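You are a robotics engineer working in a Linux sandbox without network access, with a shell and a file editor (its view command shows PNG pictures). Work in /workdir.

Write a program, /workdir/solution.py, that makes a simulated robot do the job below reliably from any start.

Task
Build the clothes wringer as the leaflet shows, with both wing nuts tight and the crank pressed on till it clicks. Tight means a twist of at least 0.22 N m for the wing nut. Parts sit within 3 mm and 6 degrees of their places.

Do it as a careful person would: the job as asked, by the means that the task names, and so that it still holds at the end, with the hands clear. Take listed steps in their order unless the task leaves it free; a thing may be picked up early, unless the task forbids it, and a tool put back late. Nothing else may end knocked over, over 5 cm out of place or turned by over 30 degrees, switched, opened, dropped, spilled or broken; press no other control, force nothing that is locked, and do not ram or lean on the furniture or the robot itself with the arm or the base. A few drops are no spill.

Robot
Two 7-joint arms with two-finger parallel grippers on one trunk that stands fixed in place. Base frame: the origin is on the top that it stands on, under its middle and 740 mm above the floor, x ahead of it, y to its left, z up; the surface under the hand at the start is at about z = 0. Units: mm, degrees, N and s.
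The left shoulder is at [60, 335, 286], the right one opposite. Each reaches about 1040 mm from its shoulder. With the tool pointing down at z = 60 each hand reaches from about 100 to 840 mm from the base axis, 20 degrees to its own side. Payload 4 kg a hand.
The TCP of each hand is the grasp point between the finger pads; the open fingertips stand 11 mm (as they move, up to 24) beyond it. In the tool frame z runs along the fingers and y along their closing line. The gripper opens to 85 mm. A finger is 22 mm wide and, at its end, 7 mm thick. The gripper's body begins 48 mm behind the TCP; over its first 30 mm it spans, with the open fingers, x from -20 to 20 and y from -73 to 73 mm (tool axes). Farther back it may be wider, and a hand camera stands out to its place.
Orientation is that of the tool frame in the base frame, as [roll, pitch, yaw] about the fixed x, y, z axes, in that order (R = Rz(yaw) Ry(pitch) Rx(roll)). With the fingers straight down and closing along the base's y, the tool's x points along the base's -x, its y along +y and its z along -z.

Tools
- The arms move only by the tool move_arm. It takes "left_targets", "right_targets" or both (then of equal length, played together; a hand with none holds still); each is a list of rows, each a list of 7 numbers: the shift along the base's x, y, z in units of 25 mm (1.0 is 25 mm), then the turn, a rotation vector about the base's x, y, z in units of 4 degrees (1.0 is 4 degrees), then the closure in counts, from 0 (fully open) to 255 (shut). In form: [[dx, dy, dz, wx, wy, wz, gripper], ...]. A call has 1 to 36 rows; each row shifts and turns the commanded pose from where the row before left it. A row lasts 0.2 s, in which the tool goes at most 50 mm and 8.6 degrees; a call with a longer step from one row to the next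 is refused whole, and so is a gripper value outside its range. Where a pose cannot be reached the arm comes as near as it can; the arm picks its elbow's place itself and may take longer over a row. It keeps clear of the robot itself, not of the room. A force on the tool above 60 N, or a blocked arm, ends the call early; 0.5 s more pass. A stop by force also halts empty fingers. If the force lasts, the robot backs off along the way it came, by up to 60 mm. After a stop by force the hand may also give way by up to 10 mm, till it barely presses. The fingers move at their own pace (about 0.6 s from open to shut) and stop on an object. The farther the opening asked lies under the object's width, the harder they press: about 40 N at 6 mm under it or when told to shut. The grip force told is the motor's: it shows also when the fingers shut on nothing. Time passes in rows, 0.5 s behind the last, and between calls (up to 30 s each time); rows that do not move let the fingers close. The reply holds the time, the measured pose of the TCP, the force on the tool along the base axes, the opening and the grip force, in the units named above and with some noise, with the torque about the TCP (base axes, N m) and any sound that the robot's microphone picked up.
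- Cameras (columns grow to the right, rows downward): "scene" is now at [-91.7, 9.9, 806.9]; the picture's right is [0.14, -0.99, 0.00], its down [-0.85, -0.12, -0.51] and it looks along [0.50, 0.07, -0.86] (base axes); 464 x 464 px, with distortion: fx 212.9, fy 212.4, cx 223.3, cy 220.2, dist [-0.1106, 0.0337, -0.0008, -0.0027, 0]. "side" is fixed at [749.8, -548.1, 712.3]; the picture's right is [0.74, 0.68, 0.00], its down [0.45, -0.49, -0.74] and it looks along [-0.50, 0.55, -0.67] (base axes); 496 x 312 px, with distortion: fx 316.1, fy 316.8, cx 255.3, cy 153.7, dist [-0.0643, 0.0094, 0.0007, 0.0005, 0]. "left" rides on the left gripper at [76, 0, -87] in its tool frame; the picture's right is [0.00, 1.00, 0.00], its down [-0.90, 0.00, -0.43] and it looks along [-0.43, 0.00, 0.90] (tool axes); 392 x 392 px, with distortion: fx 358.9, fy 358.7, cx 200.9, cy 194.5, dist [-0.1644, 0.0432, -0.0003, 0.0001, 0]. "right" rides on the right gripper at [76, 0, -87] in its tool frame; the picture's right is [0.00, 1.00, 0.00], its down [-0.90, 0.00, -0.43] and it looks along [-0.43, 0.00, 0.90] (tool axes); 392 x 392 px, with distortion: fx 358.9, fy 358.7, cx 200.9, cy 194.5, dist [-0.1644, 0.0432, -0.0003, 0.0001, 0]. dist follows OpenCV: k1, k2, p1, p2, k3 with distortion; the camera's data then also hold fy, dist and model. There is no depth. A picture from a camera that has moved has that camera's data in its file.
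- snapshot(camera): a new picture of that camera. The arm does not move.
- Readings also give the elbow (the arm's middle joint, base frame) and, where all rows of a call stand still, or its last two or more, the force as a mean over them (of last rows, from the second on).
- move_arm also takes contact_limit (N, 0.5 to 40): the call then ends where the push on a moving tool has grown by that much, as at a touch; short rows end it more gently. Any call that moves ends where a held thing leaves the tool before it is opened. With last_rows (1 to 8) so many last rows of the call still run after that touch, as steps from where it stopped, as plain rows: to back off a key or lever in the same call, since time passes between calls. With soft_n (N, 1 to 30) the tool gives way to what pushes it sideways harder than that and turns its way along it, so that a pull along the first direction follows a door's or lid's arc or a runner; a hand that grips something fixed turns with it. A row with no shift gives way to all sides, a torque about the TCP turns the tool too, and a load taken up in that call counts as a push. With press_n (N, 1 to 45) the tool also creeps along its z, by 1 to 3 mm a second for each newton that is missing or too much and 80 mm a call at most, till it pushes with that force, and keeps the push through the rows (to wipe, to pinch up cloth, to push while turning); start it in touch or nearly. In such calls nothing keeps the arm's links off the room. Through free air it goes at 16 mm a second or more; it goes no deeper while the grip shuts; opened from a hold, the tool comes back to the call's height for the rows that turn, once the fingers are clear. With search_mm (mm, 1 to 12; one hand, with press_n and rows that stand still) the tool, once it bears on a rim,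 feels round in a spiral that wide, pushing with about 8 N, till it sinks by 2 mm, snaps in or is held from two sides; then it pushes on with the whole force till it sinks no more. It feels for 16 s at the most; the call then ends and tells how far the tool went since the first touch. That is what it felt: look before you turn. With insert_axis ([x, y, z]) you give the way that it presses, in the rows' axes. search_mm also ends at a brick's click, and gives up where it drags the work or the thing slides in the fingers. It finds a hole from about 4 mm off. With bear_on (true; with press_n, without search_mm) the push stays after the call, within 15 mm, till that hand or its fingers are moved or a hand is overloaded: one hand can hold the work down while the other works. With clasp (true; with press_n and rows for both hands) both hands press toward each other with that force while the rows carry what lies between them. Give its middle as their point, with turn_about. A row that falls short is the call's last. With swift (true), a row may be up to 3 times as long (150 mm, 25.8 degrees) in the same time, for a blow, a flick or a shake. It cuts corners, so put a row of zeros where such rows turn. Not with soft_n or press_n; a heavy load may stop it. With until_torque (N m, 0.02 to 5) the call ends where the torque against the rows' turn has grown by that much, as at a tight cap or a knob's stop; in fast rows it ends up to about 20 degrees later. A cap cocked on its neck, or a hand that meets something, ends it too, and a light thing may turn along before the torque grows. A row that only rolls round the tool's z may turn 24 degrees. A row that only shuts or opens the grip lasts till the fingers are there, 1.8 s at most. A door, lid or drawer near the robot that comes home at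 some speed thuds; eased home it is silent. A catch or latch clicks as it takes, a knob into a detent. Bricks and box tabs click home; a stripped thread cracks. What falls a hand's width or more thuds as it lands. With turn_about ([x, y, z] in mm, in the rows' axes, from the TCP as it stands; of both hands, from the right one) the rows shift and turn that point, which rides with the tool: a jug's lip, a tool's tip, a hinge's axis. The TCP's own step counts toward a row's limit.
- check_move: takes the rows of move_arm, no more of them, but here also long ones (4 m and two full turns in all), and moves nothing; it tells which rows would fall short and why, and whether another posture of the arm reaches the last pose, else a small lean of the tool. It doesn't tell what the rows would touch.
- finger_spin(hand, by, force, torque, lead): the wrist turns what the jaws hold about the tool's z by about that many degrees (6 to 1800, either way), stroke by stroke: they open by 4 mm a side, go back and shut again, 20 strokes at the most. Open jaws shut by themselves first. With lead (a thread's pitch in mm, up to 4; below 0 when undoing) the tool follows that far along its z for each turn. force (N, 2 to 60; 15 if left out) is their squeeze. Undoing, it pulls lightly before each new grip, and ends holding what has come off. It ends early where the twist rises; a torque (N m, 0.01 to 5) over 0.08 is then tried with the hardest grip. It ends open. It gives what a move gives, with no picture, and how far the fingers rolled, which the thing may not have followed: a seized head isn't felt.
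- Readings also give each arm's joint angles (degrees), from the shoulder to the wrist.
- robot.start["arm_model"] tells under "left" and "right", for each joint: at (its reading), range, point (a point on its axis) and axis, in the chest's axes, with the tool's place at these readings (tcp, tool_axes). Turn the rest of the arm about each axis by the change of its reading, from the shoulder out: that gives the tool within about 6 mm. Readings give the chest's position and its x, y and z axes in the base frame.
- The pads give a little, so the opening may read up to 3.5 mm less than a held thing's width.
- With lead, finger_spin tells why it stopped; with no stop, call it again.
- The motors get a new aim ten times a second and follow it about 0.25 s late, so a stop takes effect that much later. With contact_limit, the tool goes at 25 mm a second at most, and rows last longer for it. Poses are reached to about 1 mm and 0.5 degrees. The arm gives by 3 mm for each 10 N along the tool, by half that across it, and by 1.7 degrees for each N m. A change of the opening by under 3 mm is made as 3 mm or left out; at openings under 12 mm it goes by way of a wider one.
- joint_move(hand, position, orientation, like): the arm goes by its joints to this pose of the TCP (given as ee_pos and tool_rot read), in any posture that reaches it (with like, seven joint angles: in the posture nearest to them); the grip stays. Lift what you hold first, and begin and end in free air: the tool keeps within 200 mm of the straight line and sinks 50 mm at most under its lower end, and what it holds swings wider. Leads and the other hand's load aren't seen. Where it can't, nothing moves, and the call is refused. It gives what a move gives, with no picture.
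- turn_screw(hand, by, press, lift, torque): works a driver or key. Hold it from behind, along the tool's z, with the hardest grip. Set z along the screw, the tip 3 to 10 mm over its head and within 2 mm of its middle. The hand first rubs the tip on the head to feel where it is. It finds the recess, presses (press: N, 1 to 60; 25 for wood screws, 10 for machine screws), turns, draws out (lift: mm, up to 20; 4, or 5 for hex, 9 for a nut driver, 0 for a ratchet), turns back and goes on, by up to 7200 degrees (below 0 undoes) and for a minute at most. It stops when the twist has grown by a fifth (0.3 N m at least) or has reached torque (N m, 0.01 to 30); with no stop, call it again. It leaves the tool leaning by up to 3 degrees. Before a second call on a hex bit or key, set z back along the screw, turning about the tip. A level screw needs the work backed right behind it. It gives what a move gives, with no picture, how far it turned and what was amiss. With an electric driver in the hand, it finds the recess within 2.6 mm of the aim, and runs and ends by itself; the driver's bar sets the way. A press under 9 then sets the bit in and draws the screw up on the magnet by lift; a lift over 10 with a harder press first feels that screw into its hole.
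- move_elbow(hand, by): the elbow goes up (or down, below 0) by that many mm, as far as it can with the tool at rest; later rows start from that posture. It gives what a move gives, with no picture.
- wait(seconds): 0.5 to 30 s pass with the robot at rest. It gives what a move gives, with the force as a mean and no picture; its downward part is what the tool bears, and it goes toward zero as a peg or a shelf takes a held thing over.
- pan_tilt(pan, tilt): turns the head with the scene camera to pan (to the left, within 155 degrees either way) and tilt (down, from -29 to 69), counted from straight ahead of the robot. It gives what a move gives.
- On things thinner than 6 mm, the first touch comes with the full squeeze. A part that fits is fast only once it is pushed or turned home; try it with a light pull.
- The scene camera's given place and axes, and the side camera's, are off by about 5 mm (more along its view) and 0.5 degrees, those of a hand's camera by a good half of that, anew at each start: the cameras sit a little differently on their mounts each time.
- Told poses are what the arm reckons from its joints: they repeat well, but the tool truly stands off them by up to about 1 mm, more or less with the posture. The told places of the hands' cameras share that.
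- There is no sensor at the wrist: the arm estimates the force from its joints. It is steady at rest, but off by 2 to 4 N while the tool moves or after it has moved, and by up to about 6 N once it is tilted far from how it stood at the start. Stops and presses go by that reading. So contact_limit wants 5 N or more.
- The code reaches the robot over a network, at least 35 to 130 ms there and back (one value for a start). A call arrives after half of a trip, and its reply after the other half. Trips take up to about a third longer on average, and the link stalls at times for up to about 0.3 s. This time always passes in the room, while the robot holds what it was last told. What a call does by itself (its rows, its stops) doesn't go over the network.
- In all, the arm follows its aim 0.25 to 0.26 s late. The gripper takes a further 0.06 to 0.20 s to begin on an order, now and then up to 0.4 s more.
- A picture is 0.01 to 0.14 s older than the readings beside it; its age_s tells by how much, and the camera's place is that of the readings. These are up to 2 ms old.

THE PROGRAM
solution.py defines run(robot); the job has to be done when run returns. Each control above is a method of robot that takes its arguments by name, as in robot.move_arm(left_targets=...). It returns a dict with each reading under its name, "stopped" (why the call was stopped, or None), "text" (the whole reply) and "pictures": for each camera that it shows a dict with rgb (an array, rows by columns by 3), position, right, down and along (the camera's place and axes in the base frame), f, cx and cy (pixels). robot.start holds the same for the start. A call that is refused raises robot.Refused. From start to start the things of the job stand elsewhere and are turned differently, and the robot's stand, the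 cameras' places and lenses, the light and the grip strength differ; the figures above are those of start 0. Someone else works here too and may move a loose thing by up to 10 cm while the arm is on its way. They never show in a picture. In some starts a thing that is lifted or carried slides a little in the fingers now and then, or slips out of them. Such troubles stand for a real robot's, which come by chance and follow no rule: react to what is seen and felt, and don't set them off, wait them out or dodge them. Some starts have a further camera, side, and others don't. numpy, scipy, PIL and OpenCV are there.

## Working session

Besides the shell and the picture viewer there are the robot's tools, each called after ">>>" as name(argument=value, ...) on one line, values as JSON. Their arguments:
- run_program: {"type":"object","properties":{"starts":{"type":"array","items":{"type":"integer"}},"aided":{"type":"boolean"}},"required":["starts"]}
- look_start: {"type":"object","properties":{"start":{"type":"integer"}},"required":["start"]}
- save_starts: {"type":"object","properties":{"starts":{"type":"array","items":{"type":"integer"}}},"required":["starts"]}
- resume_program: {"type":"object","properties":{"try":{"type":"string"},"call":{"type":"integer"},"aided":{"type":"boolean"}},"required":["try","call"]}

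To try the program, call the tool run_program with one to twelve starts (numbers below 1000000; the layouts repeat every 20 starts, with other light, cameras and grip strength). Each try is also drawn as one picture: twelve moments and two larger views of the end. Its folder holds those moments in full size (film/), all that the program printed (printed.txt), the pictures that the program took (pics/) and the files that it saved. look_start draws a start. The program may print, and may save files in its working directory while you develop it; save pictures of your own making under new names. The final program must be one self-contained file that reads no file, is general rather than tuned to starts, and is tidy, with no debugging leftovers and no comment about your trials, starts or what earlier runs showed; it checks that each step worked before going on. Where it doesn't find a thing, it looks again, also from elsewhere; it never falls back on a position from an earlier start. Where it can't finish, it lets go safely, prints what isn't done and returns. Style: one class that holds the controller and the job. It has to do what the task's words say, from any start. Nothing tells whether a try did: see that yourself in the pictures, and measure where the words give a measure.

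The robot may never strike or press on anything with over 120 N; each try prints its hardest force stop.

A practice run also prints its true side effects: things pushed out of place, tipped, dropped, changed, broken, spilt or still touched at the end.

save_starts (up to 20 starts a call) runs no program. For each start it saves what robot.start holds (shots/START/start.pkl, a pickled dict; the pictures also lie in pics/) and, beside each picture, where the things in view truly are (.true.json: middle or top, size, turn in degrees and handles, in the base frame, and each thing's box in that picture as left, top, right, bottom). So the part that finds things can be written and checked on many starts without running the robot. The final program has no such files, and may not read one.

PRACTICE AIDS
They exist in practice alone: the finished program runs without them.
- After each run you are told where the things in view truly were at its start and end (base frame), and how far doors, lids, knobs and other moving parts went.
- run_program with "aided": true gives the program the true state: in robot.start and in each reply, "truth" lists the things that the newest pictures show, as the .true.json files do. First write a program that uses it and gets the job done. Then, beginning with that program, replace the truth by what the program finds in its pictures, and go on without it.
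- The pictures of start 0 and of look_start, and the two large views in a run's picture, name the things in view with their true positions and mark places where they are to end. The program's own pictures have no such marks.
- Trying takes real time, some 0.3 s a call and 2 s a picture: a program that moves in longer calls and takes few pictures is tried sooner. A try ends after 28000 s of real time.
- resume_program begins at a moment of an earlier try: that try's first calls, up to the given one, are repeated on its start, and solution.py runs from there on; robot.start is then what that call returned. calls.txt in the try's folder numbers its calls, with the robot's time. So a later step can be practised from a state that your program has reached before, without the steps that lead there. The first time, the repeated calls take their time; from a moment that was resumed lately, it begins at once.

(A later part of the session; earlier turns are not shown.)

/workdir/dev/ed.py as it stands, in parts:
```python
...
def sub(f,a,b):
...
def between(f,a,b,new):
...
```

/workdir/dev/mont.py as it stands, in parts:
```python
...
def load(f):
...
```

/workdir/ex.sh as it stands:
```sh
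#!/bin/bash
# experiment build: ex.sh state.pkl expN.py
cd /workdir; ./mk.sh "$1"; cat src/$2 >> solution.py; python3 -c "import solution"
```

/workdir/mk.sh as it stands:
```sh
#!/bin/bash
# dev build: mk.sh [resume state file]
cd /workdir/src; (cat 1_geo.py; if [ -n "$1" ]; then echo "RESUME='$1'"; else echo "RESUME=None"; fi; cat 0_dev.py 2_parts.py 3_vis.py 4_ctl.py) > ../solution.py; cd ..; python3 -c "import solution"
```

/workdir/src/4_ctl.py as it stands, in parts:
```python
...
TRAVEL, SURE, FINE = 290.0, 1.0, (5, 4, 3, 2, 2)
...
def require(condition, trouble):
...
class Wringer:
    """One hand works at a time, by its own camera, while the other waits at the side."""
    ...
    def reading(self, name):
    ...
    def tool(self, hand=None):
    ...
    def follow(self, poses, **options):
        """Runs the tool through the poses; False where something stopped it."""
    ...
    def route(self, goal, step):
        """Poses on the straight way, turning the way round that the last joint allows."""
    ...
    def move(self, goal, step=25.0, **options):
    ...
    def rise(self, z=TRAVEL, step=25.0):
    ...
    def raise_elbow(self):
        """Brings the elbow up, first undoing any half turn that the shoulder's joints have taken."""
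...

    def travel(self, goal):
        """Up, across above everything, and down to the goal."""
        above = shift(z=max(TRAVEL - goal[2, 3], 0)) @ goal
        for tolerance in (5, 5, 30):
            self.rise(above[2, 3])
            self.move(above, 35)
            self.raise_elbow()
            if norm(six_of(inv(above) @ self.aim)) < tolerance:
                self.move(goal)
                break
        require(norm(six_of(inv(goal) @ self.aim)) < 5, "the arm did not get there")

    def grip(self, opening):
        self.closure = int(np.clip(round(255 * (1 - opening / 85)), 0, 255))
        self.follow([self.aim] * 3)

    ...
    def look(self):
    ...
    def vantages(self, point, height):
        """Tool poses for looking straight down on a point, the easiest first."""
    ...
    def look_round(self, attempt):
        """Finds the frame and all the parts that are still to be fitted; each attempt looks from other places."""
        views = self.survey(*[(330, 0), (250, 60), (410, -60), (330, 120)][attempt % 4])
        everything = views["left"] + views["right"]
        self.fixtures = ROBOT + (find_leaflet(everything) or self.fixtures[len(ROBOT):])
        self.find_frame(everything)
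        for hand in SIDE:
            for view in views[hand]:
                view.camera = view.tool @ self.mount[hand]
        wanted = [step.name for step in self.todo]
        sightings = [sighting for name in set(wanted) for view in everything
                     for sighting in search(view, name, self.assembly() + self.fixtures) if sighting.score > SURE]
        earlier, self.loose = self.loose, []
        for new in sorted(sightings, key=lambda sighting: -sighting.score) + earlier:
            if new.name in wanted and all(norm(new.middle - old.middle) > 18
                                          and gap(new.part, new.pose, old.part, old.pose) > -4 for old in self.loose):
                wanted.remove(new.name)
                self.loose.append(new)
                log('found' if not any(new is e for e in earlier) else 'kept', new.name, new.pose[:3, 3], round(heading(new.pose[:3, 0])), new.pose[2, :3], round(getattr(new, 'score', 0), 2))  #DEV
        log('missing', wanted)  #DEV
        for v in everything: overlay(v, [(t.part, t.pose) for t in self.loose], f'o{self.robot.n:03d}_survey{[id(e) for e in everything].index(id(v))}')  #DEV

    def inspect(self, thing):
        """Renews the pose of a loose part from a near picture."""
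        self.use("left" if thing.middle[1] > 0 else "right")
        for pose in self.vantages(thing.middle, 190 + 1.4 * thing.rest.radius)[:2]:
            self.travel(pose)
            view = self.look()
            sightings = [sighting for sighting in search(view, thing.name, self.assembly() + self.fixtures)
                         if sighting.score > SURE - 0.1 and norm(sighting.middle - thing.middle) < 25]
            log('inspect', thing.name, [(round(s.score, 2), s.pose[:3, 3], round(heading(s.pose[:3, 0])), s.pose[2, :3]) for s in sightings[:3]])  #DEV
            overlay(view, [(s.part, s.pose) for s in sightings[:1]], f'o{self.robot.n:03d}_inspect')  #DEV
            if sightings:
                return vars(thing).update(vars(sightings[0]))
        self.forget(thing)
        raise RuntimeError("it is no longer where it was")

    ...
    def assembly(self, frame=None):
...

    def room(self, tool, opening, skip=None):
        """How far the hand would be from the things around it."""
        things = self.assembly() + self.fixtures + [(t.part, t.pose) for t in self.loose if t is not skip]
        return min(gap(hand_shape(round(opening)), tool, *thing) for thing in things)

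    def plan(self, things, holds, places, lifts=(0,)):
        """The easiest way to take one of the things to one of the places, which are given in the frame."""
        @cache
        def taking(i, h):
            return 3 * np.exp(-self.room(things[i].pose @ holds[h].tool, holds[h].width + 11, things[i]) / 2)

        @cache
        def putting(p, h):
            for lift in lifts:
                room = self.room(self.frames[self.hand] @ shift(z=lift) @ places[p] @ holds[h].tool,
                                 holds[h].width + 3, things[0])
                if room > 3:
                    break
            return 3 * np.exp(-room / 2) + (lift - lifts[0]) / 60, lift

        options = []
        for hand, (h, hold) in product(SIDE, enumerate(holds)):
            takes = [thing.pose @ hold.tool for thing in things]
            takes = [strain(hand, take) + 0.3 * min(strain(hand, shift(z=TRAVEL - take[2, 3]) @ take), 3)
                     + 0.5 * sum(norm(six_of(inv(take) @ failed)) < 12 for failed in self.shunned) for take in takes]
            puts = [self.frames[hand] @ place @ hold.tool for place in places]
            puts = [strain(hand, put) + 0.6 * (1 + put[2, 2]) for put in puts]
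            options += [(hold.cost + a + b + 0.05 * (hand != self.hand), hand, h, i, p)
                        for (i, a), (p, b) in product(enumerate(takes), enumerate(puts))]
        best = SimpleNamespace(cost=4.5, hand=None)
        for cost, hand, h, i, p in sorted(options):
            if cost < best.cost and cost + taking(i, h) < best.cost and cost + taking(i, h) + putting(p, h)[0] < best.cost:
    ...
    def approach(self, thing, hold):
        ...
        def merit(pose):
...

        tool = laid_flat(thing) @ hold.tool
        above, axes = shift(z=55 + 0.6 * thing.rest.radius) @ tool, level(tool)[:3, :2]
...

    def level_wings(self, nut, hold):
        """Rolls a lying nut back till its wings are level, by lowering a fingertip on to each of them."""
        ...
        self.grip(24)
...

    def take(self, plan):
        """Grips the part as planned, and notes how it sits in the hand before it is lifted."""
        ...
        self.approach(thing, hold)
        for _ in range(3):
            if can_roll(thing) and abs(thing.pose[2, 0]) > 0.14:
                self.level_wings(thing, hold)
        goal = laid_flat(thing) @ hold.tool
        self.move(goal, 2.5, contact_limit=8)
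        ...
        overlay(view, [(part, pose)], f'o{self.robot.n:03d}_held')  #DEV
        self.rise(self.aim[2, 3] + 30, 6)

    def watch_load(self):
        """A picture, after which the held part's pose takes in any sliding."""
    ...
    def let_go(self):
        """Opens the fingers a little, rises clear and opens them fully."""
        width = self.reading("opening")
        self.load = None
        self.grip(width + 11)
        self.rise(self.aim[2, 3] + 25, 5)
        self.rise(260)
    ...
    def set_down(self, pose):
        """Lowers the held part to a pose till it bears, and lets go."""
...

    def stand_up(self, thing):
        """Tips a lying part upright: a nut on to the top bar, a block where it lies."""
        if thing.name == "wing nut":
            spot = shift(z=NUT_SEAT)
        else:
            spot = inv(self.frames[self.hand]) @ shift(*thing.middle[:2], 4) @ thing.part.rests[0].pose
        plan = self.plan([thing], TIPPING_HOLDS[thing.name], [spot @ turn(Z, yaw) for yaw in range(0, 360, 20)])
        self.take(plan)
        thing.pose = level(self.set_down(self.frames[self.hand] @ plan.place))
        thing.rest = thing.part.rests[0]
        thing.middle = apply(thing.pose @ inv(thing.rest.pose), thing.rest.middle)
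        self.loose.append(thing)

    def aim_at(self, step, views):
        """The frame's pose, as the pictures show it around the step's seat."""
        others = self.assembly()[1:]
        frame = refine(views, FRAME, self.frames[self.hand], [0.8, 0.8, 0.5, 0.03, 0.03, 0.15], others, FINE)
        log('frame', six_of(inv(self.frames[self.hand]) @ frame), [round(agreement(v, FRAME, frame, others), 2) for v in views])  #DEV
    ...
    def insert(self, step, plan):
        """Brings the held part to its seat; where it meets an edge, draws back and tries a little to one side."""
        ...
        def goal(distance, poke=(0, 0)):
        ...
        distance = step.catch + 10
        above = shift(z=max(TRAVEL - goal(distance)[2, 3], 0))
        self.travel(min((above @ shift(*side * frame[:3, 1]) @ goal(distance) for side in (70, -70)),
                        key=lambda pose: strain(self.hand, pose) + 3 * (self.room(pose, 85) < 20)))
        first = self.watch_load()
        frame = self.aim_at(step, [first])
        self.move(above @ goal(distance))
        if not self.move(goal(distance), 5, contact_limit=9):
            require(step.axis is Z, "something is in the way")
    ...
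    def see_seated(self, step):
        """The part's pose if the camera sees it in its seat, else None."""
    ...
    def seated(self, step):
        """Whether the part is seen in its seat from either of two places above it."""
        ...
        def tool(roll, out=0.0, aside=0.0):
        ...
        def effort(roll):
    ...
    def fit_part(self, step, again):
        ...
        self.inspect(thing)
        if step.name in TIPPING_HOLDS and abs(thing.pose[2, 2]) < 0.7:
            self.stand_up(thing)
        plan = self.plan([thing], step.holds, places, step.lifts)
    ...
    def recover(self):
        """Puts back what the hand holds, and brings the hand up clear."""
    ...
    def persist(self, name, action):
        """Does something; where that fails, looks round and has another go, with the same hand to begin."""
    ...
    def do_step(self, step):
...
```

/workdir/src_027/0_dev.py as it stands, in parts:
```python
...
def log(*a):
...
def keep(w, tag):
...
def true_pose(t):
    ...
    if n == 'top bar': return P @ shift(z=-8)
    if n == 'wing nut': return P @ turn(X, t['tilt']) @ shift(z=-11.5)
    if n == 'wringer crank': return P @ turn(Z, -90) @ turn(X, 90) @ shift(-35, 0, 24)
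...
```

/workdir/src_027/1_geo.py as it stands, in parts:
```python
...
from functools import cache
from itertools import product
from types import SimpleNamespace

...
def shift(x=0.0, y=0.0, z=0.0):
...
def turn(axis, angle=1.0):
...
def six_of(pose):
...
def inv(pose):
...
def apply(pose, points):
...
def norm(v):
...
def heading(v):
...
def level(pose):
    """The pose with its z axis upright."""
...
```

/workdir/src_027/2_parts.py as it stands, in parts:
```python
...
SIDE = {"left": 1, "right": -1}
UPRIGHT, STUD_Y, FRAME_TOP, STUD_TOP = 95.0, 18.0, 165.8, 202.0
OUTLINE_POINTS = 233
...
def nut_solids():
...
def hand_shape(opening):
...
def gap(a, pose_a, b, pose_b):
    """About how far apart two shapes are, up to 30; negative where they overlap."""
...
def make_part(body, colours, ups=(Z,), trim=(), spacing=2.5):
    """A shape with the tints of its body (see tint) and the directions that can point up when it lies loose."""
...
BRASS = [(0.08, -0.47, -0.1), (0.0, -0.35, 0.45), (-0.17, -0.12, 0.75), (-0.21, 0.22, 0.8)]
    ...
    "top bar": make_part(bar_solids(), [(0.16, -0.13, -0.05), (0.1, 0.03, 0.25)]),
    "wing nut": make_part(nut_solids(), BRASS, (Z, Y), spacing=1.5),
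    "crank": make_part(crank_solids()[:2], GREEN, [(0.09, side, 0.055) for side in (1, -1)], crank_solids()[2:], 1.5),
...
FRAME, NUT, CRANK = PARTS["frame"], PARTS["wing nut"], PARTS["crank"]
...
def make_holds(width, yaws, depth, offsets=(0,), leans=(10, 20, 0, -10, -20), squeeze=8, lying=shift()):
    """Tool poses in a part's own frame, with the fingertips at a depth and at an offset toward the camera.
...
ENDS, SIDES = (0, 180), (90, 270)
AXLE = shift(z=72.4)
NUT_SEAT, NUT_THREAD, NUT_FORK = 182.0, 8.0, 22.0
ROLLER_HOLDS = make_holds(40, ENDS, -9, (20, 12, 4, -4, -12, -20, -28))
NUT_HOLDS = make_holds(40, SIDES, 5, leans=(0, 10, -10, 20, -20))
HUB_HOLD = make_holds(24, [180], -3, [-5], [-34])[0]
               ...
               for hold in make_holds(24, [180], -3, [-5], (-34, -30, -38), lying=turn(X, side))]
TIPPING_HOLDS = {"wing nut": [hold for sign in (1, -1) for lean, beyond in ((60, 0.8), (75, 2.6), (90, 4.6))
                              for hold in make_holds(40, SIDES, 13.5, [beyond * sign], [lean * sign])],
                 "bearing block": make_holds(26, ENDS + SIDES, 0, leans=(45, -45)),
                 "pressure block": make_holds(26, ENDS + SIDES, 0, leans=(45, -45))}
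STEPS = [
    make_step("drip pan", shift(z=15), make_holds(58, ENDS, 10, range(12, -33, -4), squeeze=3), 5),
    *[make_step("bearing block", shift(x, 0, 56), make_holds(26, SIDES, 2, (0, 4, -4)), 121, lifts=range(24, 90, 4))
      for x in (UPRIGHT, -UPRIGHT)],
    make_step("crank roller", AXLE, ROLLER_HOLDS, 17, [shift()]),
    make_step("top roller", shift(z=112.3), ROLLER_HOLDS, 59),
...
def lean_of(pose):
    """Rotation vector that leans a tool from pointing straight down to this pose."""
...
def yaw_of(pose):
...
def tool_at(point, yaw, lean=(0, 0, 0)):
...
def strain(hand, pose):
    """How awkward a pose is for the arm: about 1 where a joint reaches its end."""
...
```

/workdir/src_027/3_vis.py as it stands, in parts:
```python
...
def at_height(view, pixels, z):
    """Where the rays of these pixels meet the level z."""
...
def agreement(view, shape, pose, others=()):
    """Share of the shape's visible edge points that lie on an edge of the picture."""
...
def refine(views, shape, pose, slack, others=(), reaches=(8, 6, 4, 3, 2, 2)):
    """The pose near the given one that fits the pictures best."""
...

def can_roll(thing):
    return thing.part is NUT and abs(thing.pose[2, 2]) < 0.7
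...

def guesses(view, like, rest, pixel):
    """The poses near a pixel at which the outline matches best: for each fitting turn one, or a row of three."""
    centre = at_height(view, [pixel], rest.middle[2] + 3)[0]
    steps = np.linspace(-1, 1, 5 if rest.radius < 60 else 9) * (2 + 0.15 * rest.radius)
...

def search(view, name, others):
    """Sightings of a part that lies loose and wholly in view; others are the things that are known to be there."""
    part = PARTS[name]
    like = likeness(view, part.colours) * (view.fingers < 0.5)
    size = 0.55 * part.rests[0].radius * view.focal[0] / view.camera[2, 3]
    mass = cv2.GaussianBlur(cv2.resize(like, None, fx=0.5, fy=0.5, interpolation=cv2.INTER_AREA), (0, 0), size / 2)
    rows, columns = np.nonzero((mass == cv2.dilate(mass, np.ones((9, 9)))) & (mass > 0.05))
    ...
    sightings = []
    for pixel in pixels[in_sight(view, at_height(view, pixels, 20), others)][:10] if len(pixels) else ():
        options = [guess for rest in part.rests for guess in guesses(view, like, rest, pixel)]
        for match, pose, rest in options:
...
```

```bash
cd /workdir && cat dev/ed.py && cat > /tmp/e.py <<'E'
exec(open('/workdir/dev/ed.py').read())
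sub(G,"from itertools import product\n","from itertools import product, takewhile\n")
sub(P,'''make_part(nut_solids(), BRASS, (Z, Y), spacing=1.5),''','''make_part(nut_solids(), BRASS, (Z, (0.32, 0.95, 0), (-0.32, 0.95, 0), (0, 0.85, -0.53)), spacing=1.5),''')
between(P,'TIPPING_HOLDS = {','                 "bearing block": make_holds(26, ENDS','''TIPPING_HOLDS = {"wing nut": [hold for depth, aside, lean in ((3.5, 0, 0), (5.3, 5.5, 18), (5.3, -5.5, -18))
                              for hold in make_holds(12, ENDS, depth, [aside], [lean], lying=shift(z=6) @ turn(X, -90))],
''')
sub(P,"NUT_SEAT, NUT_THREAD, NUT_FORK = 182.0, 8.0, 22.0\n","NUT_SEAT, NUT_THREAD, NUT_FORK = 182.0, 8.0, 22.0\nNUT_ON_RIM = shift(y=-9) @ turn(X, 37) @ shift(y=9)\n")
between(V,'def can_roll(thing):','def guesses(','''def tipped(thing):
    """Whether a nut or a block lies on its side."""
    return thing.name in TIPPING_HOLDS and abs(thing.pose[2, 2]) < 0.7


def can_roll(thing):
    return thing.part is NUT and tipped(thing)


def tilt_slack(thing):
    return 8 if can_roll(thing) else 3 if thing.part is CRANK else 0.2


def settled(thing):
    """The thing's pose without any tilt that the way it rests does not allow."""
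    if can_roll(thing):
        return thing.pose
    yaw = heading((thing.pose @ inv(thing.rest.pose))[:3, 0])
    return shift(*thing.pose[:3, 3]) @ turn(Z, yaw) @ shift(*-thing.rest.pose[:3, 3]) @ thing.rest.pose


def relocate(views, thing, others, moves=((0, 0, 0),), sink=1.0):
    """Renews a loose thing's pose, trying it at each of the moves; gives how well the last picture agrees."""
    rolls, tilt = (0, 18, -18, 36, -36) if can_roll(thing) else (0,), tilt_slack(thing)
    starts = [shift(*move) @ settled(thing) @ turn(Z, roll) for move, roll in product(moves, rolls)] + [thing.pose]
    poses = [refine(views, thing.part, start, [3, 3, sink, tilt, tilt, 4], others) for start in starts]
    thing.pose = max(poses, key=lambda pose: sum(agreement(view, thing.part, pose, others) for view in views))
    return agreement(views[-1], thing.part, thing.pose, others)


''')
sub(V,"def guesses(view, like, rest, pixel):","def guesses(view, like, rest, pixel, floor):")
sub(V,"centre = at_height(view, [pixel], rest.middle[2] + 3)[0]","centre = at_height(view, [pixel], floor + rest.middle[2])[0]")
sub(V,'''def search(view, name, others):
    """Sightings of a part that lies loose and wholly in view; others are the things that are known to be there."""''','''def search(view, name, others, floor=TRAY_FLOOR):
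    """Sightings of a part that lies loose at about this height, wholly in view; others are known to be there."""''')
sub(V,"view.focal[0] / view.camera[2, 3]\n","view.focal[0] / (view.camera[2, 3] - floor)\n")
sub(V,"at_height(view, pixels, 20), others)","at_height(view, pixels, floor + 17), others)")
sub(V,"guesses(view, like, rest, pixel)]","guesses(view, like, rest, pixel, floor)]")
sub(P,"UPRIGHT, STUD_Y, FRAME_TOP, STUD_TOP = 95.0, 18.0, 165.8, 202.0","TRAY_FLOOR, UPRIGHT, STUD_Y, FRAME_TOP, STUD_TOP = 3.0, 95.0, 18.0, 165.8, 202.0")

between(C,'    def travel(self, goal):','    def grip(self, opening):','''    def aloft(self, goal):
        """A pose above the goal and above everything, with as much of the goal's lean as the arm manages there."""
        point = [*goal[:2, 3], max(TRAVEL, goal[2, 3])]
        poses = [tool_at(point, yaw_of(goal), share * lean_of(goal)) for share in (1, 0.75, 0.5, 0.25)]
        return min(poses, key=lambda pose: max(strain(self.hand, pose), 0.9))

    def travel(self, goal):
        """Up, across above everything, and down to the goal. A held part stays low as far as the way is clear."""
        if self.load and self.aim[2, 3] < 150:
            low = self.route(shift(z=self.aim[2, 3] - goal[2, 3]) @ goal, 20)
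            self.follow(list(takewhile(lambda pose: self.room(pose, self.load.hold.width) > 18
                                       and strain(self.hand, pose) < 0.9, low)))
        above = self.aloft(goal)
        for tolerance in (5, 5, 30):
            self.rise(above[2, 3])
            self.move(above, 25 if self.load else 35)
            self.raise_elbow()
            if norm(six_of(inv(above) @ self.aim)) < tolerance:
                self.move(goal)
                break
        require(norm(six_of(inv(goal) @ self.aim)) < 5, "the arm did not get there")

''')
sub(C,'''        sightings = [sighting for name in set(wanted) for view in everything
                     for sighting in search(view, name, self.assembly() + self.fixtures) if sighting.score > SURE]
''','''        others, frame = self.assembly() + self.fixtures, self.frames[self.hand]
        sightings = [sighting for name in set(wanted) for view in everything for sighting in search(view, name, others)]
        if wanted[0] == "wing nut":
            sightings += [sighting for view in everything for sighting in search(view, "wing nut", others, NUT_SEAT)
                          if all(abs(apply(inv(frame), sighting.middle)[:2]) < (75, 35))]
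        sightings = [sighting for sighting in sightings if sighting.score > SURE]
''')
sub(C,'''        for pose in self.vantages(thing.middle, 190 + 1.4 * thing.rest.radius)[:2]:
            self.travel(pose)
            view = self.look()
            sightings = [sighting for sighting in search(view, thing.name, self.assembly() + self.fixtures)
''','''        floor = NUT_SEAT if thing.middle[2] > FRAME_TOP else TRAY_FLOOR
        for pose in self.vantages(thing.middle, floor + 187 + 1.4 * thing.rest.radius)[:2]:
            self.travel(pose)
            view = self.look()
            sightings = [sighting for sighting in search(view, thing.name, self.assembly() + self.fixtures, floor)
''')
between(C,'    def room(self, tool','    def plan(self','''    def room(self, tool, opening, skip=None):
        """How far the hand and its load would be from the things around them."""
        things = self.assembly() + self.fixtures + [(t.part, t.pose) for t in self.loose if t is not skip]
        own = [(hand_shape(round(opening)), tool)] + ([(self.load.part, tool @ self.load.held)] if self.load else [])
        return min(gap(*mine, *thing) for mine, thing in product(own, things))

''')
sub(C,'''            takes = [strain(hand, take) + 0.3 * min(strain(hand, shift(z=TRAVEL - take[2, 3]) @ take), 3)
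''','''            takes = [effort(hand, take)
''')
sub(C,'''            takes = [effort(hand, take)
                     + 0.5 * sum(norm(six_of(inv(take) @ failed)) < 12 for failed in self.shunned) for take in takes]
            puts = [self.frames[hand] @ place @ hold.tool for place in places]
            puts = [strain(hand, put) + 0.6 * (1 + put[2, 2]) for put in puts]
''','''            takes = [effort(hand, take) + 0.5 * sum(norm(six_of(inv(take) @ failed)) < 12 for failed in self.shunned)
                     for take in takes]
            puts = [effort(hand, self.frames[hand] @ place @ hold.tool) for place in places]
''')
sub(C,'''        options = []
        for hand, (h, hold) in product(SIDE''','''        def effort(hand, tool):
            raised = shift(z=max(TRAVEL - tool[2, 3], 0)) @ tool
            return strain(hand, tool) + 0.15 * min(strain(hand, raised), 3) + 0.6 * (1 + tool[2, 2])

        options = []
        for hand, (h, hold) in product(SIDE''')
between(C,'    def level_wings(','    def take(self','')
sub(C,'''        for _ in range(3):
            if can_roll(thing) and abs(thing.pose[2, 0]) > 0.14:
                self.level_wings(thing, hold)
''','')
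sub(C,"        self.rise(self.aim[2, 3] + 30, 6)\n\n    def watch_load","        self.rise(self.aim[2, 3] + 24, 6)\n        self.rise(self.aim[2, 3] + 30, 15)\n\n    def watch_load")
s=open(C).read().replace('laid_flat','settled'); open(C,'w').write(s)
sub(C,'''        """Opens the fingers a little, rises clear and opens them fully."""
        width = self.reading("opening")
        self.load = None
        self.grip(width + 11)
''','''        """Opens the fingers a little, draws back any finger that is under the part, rises and opens them fully."""
        underneath, self.load = self.load and abs(self.aim[2, 1]) > 0.7, None
        self.grip(self.reading("opening") + 11)
        if underneath:
            self.move(shift(z=3) @ self.aim, 1.5)
            self.move(shift(*-20 * self.aim[:2, 2], 1) @ self.aim, 2)
''')
between(C,'    def stand_up(self','    def aim_at(','''    def stand_up(self, thing):
        """Tips a lying part upright. A block is set down where it lay; a nut, held by its two faces, is set on its
        rim on the top bar, steeply enough to settle on its base."""
        if thing.part is NUT:
            spot, tilt = shift(z=NUT_SEAT), NUT_ON_RIM
        else:
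            spot, tilt = inv(self.frames[self.hand]) @ shift(*thing.middle[:2], 4) @ thing.part.rests[0].pose, shift()
        plan = self.plan([thing], TIPPING_HOLDS[thing.name], [spot @ turn(Z, yaw) @ tilt for yaw in range(0, 360, 20)])
        self.take(plan)
        thing.pose = level(self.set_down(self.frames[self.hand] @ plan.place) @ inv(tilt))
        thing.rest = thing.part.rests[0]
        thing.middle = apply(thing.pose @ inv(thing.rest.pose), thing.rest.middle)
        self.loose.append(thing)
        self.inspect(thing)
        require(not tipped(thing), "it does not stay upright")

''')
sub(C,"        if step.name in TIPPING_HOLDS and abs(thing.pose[2, 2]) < 0.7:\n","        if tipped(thing):\n")
sub(C,'''        above = shift(z=max(TRAVEL - goal(distance)[2, 3], 0))
        self.travel(min((above @ shift(*side * frame[:3, 1]) @ goal(distance) for side in (70, -70)),
                        key=lambda pose: strain(self.hand, pose) + 3 * (self.room(pose, 85) < 20)))
        first = self.watch_load()
        frame = self.aim_at(step, [first])
        self.move(above @ goal(distance))
''','''        start = goal(distance)
        lookout = min((shift(*side * frame[:2, 1], max(z - start[2, 3], 0)) @ start
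                       for z in (TRAVEL, 250, 210) for side in (70, -70)),
                      key=lambda pose: strain(self.hand, pose) + 3 * (self.room(pose, 85) < 20) - pose[2, 3] / 80)
        self.travel(lookout)
        first = self.watch_load()
        frame = self.aim_at(step, [first])
        self.move(shift(z=(lookout - start)[2, 3]) @ goal(distance))
''')
E
python3 /tmp/e.py && ./mk.sh && sed -n 1,200p dev/t_plan.py; ls runs/027_start*/state_*.pkl | tr '\n' ' ' | head -c 300; grep -H "KEEP wing nut" runs/027_*/log.txt
```

```text
P='/workdir/src/2_parts.py'; V='/workdir/src/3_vis.py'; C='/workdir/src/4_ctl.py'; G='/workdir/src/1_geo.py'
def sub(f,a,b):
    s=open(f).read(); assert s.count(a)==1,(a,s.count(a)); open(f,'w').write(s.replace(a,b))
def between(f,a,b,new):
    s=open(f).read(); assert s.count(a)==1,(a,s.count(a)); i=s.index(a); j=s.index(b,i+1); open(f,'w').write(s[:i]+new+s[j:])
import sys,glob,json,time
src=open('/workdir/solution.py').read(); exec(src)
OUT=[]
def log(*a): OUT.append(a)
for s in map(int,sys.argv[1:]):
    T={}
    for f in glob.glob(f'/workdir/shots/{s}/**/*.true.json',recursive=True):
        d=json.load(open(f)); d=d if isinstance(d,list) else d.get('things',d)
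        for t in d: T[t['name'],tuple(t['centre'])]=t
    w=Wringer.__new__(Wringer); w.hand='left'; w.built=[]; w.loose=[]; w.shunned=[]; w.fixtures=list(ROBOT)
    for t in T.values():
        n=t['name'].replace('wringer ','')
        if n=='frame': w.frames={h:true_pose(t) for h in SIDE}
        elif n=='leaflet': w.fixtures.append((LEAFLET,shift(t['centre'][0]-96,t['centre'][1])))
        elif n in PARTS: w.loose.append(SimpleNamespace(name=n,part=PARTS[n],pose=true_pose(t),middle=np.array(t['centre'],float)))
    t0=time.time(); OUT.clear(); w.choose_crank_end(); line=[f"ends {OUT[0][2]} {OUT[1][2]}"]
    for st in STEPS:
        th=[t for t in w.loose if t.name==st.name]
        p=w.plan(th,st.holds,[st.seat@t for t in st.turns],st.lifts); thing=p.thing if p.hand else th[0]
        if st.name=='wing nut' and abs(thing.pose[2,2])<.7:
            for k in (0,1):
                thing.pose=thing.pose@shift(z=11.5)@turn(X,180)@shift(z=-11.5)
                p=w.plan([thing],TIPPING_HOLDS[st.name],[shift(z=182)@turn(Z,a) for a in range(0,360,20)]); line.append(f"tip {p.hand[0]}{p.cost:.1f} {norm(lean_of(p.hold.tool)):.0f}({p.dev[0]:.1f},{p.dev[1]:.1f},{p.dev[2][0]:.1f})" if p.hand else 'tip NONE')
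            thing.pose=w.frames['left']@p.place; p=w.plan([thing],st.holds,[st.seat@t for t in st.turns])
        line.append(f"{st.name[:4]} {p.hand[0]}{p.cost:.1f}"+(f"({p.dev[0]:.1f},{p.dev[1]:.1f},{p.dev[2][0]:.1f},{p.lift})" if p.cost>0.9 else '') if p.hand else st.name+' NONE')
        if p.hand: w.hand=p.hand
        w.loose=[t for t in w.loose if t is not thing]; w.built.append((st.part,st.seat))
    print(s,' | '.join(line),f'{time.time()-t0:.0f}s',flush=True)
runs/027_start20/state_130.pkl runs/027_start20/state_170.pkl runs/027_start20/state_205.pkl runs/027_start20/state_239.pkl runs/027_start20/state_276.pkl runs/027_start20/state_313.pkl runs/027_start20/state_349.pkl runs/027_start20/state_382.pkl runs/027_start20/state_419.pkl runs/027_start20/statruns/027_start20/log.txt:==== KEEP wing nut 382
runs/027_start20/log.txt:==== KEEP wing nut 496
runs/027_start24/log.txt:==== KEEP wing nut 388
runs/027_start24/log.txt:==== KEEP wing nut 497
runs/027_start30/log.txt:==== KEEP wing nut 369
runs/027_start30/log.txt:==== KEEP wing nut 488
runs/027_start32/log.txt:==== KEEP wing nut 380
runs/027_start32/log.txt:==== KEEP wing nut 500
runs/027_start36/log.txt:==== KEEP wing nut 382
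runs/027_start36/log.txt:==== KEEP wing nut 490
runs/027_start38/log.txt:==== KEEP wing nut 490
runs/027_start38/log.txt:==== KEEP wing nut 594
runs/027_start66/log.txt:==== KEEP wing nut 386
runs/027_start66/log.txt:==== KEEP wing nut 506
```

```bash
cd /workdir && python3 - <<'E'
s=open('dev/t_plan.py').read()
a=s.index("            for k in (0,1):"); b=s.index("            thing.pose=w.frames['left']@p.place;")
s=s[:a]+'''            P0=thing.pose
            for k in (18,-18):
                thing.pose=P0@turn(Z,k)
                p=w.plan([thing],TIPPING_HOLDS[st.name],[shift(z=182)@turn(Z,a)@NUT_ON_RIM for a in range(0,360,20)]); line.append(f"TIP {p.hand[0]}{p.cost:.1f} h{[h is p.hold for h in TIPPING_HOLDS[st.name]].index(True)} {norm(lean_of(thing.pose@p.hold.tool)):.0f}({p.dev[0]:.1f},{p.dev[1]:.1f},{p.dev[2][0]:.1f})" if p.hand else 'tip NONE')
            p.place=p.place@inv(NUT_ON_RIM)
'''+s[b:]
s=s.replace("w.hand='left';","w.hand='left'; w.load=None;")
open('dev/t_plan.py','w').write(s)
E
nproc; for s in $(seq 0 19); do echo $s; done | xargs -P 4 -n 5 python3 dev/t_plan.py | sort -n | sed 's/drip.*top  [lr][0-9.]* | wing/wing/' | cut -c1-260
```

```text
2
0 ends 0.77 4.5 | wing l0.3 | wing r0.1 | cran l1.2(0.9,0.0,0.3,0) 11s
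1 ends 0.4 0.42 | wing r0.3 | wing r0.1 | cran l0.7 10s
2 ends 0.67 0.38 | wing l0.1 | wing r0.2 | cran l0.7 11s
3 ends 0.48 0.35 | wing r0.2 | TIP r2.8 h0 18(0.3,0.0,2.5) | TIP r3.4 h3 0(0.3,0.0,3.1) | wing r0.1 | cran l0.7 12s
4 ends 1.76 0.59 | wing r0.0 | TIP r2.9 h1 18(0.3,0.0,2.5) | TIP r2.8 h1 18(0.3,0.0,2.5) | wing r0.1 | cran l0.9 7s
5 ends 0.38 0.34 | wing r0.3 | TIP r3.0 h0 18(0.4,0.0,2.5) | TIP r2.8 h0 18(0.3,0.0,2.5) | wing l0.2 | cran l0.6 13s
6 ends 0.73 0.55 | wing r0.2 | TIP r3.4 h5 0(0.3,0.0,3.1) | TIP r3.5 h3 0(0.3,0.1,3.1) | wing r0.2 | cran l0.7 12s
7 ends 0.79 0.42 | wing l0.1 | wing r0.1 | cran l0.7 11s
8 ends 1.15 0.47 | wing r0.1 | wing r0.0 | cran l0.8 10s
9 ends 4.5 1.86 | wing r0.0 | TIP r4.2 h1 18(0.3,1.3,2.5) | TIP l4.5 h4 0(0.3,1.0,3.1) | wing r0.1 | cran l0.9(0.6,0.0,0.3,0) 7s
10 ends 1.02 0.59 | wing r0.1 | TIP r2.8 h1 18(0.3,0.0,2.5) | TIP l3.5 h4 0(0.3,0.0,3.1) | wing r0.1 | cran l0.9(0.6,0.0,0.3,0) 8s
11 ends 1.57 0.53 | wing r0.0 | TIP r2.8 h0 18(0.3,0.0,2.5) | TIP l2.9 h1 18(0.4,0.0,2.5) | wing r0.1 | cran l0.8 8s
12 ends 0.36 0.62 | wing r0.1 | TIP l3.0 h1 18(0.4,0.1,2.5) | TIP r3.4 h4 0(0.3,0.0,3.1) | wing l0.2 | cran l0.6 11s
13 ends 0.38 0.33 | wing r0.4 | TIP l3.0 h1 18(0.4,0.0,2.5) | TIP r2.8 h0 18(0.3,0.0,2.5) | wing l0.2 | cran l0.6 13s
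14 ends 0.66 0.4 | wing l0.1 | wing r0.1 | cran l0.7 11s
15 ends 0.44 1.31 | wing r0.1 | TIP r2.8 h1 18(0.3,0.0,2.5) | TIP r2.8 h1 18(0.3,0.0,2.5) | wing r0.2 | cran l0.7 12s
16 ends 1.64 0.55 | wing r0.1 | TIP l2.9 h0 18(0.3,0.0,2.5) | TIP r2.8 h1 18(0.3,0.0,2.5) | wing r0.1 | cran l0.9 9s
17 ends 1.81 0.57 | wing r0.1 | TIP r2.8 h0 18(0.3,0.0,2.5) | TIP l2.9 h1 18(0.3,0.0,2.5) | wing r0.1 | cran l0.9 10s
18 ends 0.79 0.42 | wing r0.1 | TIP l2.9 h1 18(0.4,0.0,2.5) | TIP l2.8 h1 18(0.3,0.0,2.5) | wing r0.2 | cran l0.7 12s
19 ends 0.65 0.4 | wing r0.1 | TIP r2.8 h1 18(0.3,0.0,2.5) | TIP r2.8 h1 18(0.3,0.0,2.5) | wing r0.1 | cran l0.7 10s
```

```bash
cd /workdir && cat > /tmp/e.py <<'E'
exec(open('/workdir/dev/ed.py').read())
sub(C,'''        plan = self.plan([thing], TIPPING_HOLDS[thing.name], [spot @ turn(Z, yaw) @ tilt for yaw in range(0, 360, 20)])
''','''        places = [spot @ turn(Z, yaw) @ tilt for yaw in range(0, 360, 20)]
        plan = self.plan([thing], TIPPING_HOLDS[thing.name], places, [8])
''')
sub('/workdir/src/0_dev.py',"if n == 'wing nut': return","if n == 'wing nut': return")
E
python3 /tmp/e.py; cat > src/exp7.py <<'E'


def _build(self):
    self.persist("looking round", self.prepare)
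    bar, nut = STEPS[8], STEPS[9]
    self.do_step(bar)
    self.todo = [nut, nut] + [s for s in STEPS if s.name not in ('top bar', 'wing nut')]
    keep(self, 'bar')
    def go(again):
        things = sorted([t for t in self.loose if t.name == 'wing nut'], key=lambda t: abs(t.pose[2, 2]))
        thing = things[0]
        self.inspect(thing)
        if tipped(thing): self.stand_up(thing)
        plan = self.plan([thing], nut.holds, [nut.seat @ t for t in nut.turns])
        self.take(plan); self.insert(nut, plan); self.let_go()
        require(self.see_seated(nut) is not None or self.seated(nut), "it does not sit in its place")
        log('NUT ON')
    for attempt in range(3):
        try:
            if attempt: self.recover(); self.look_round(attempt - 1)
            return go(attempt)
        except RuntimeError as e: log('TROUBLE', e)
Wringer.build = _build
E
./ex.sh "" exp7.py
```

```text
(no output)
```

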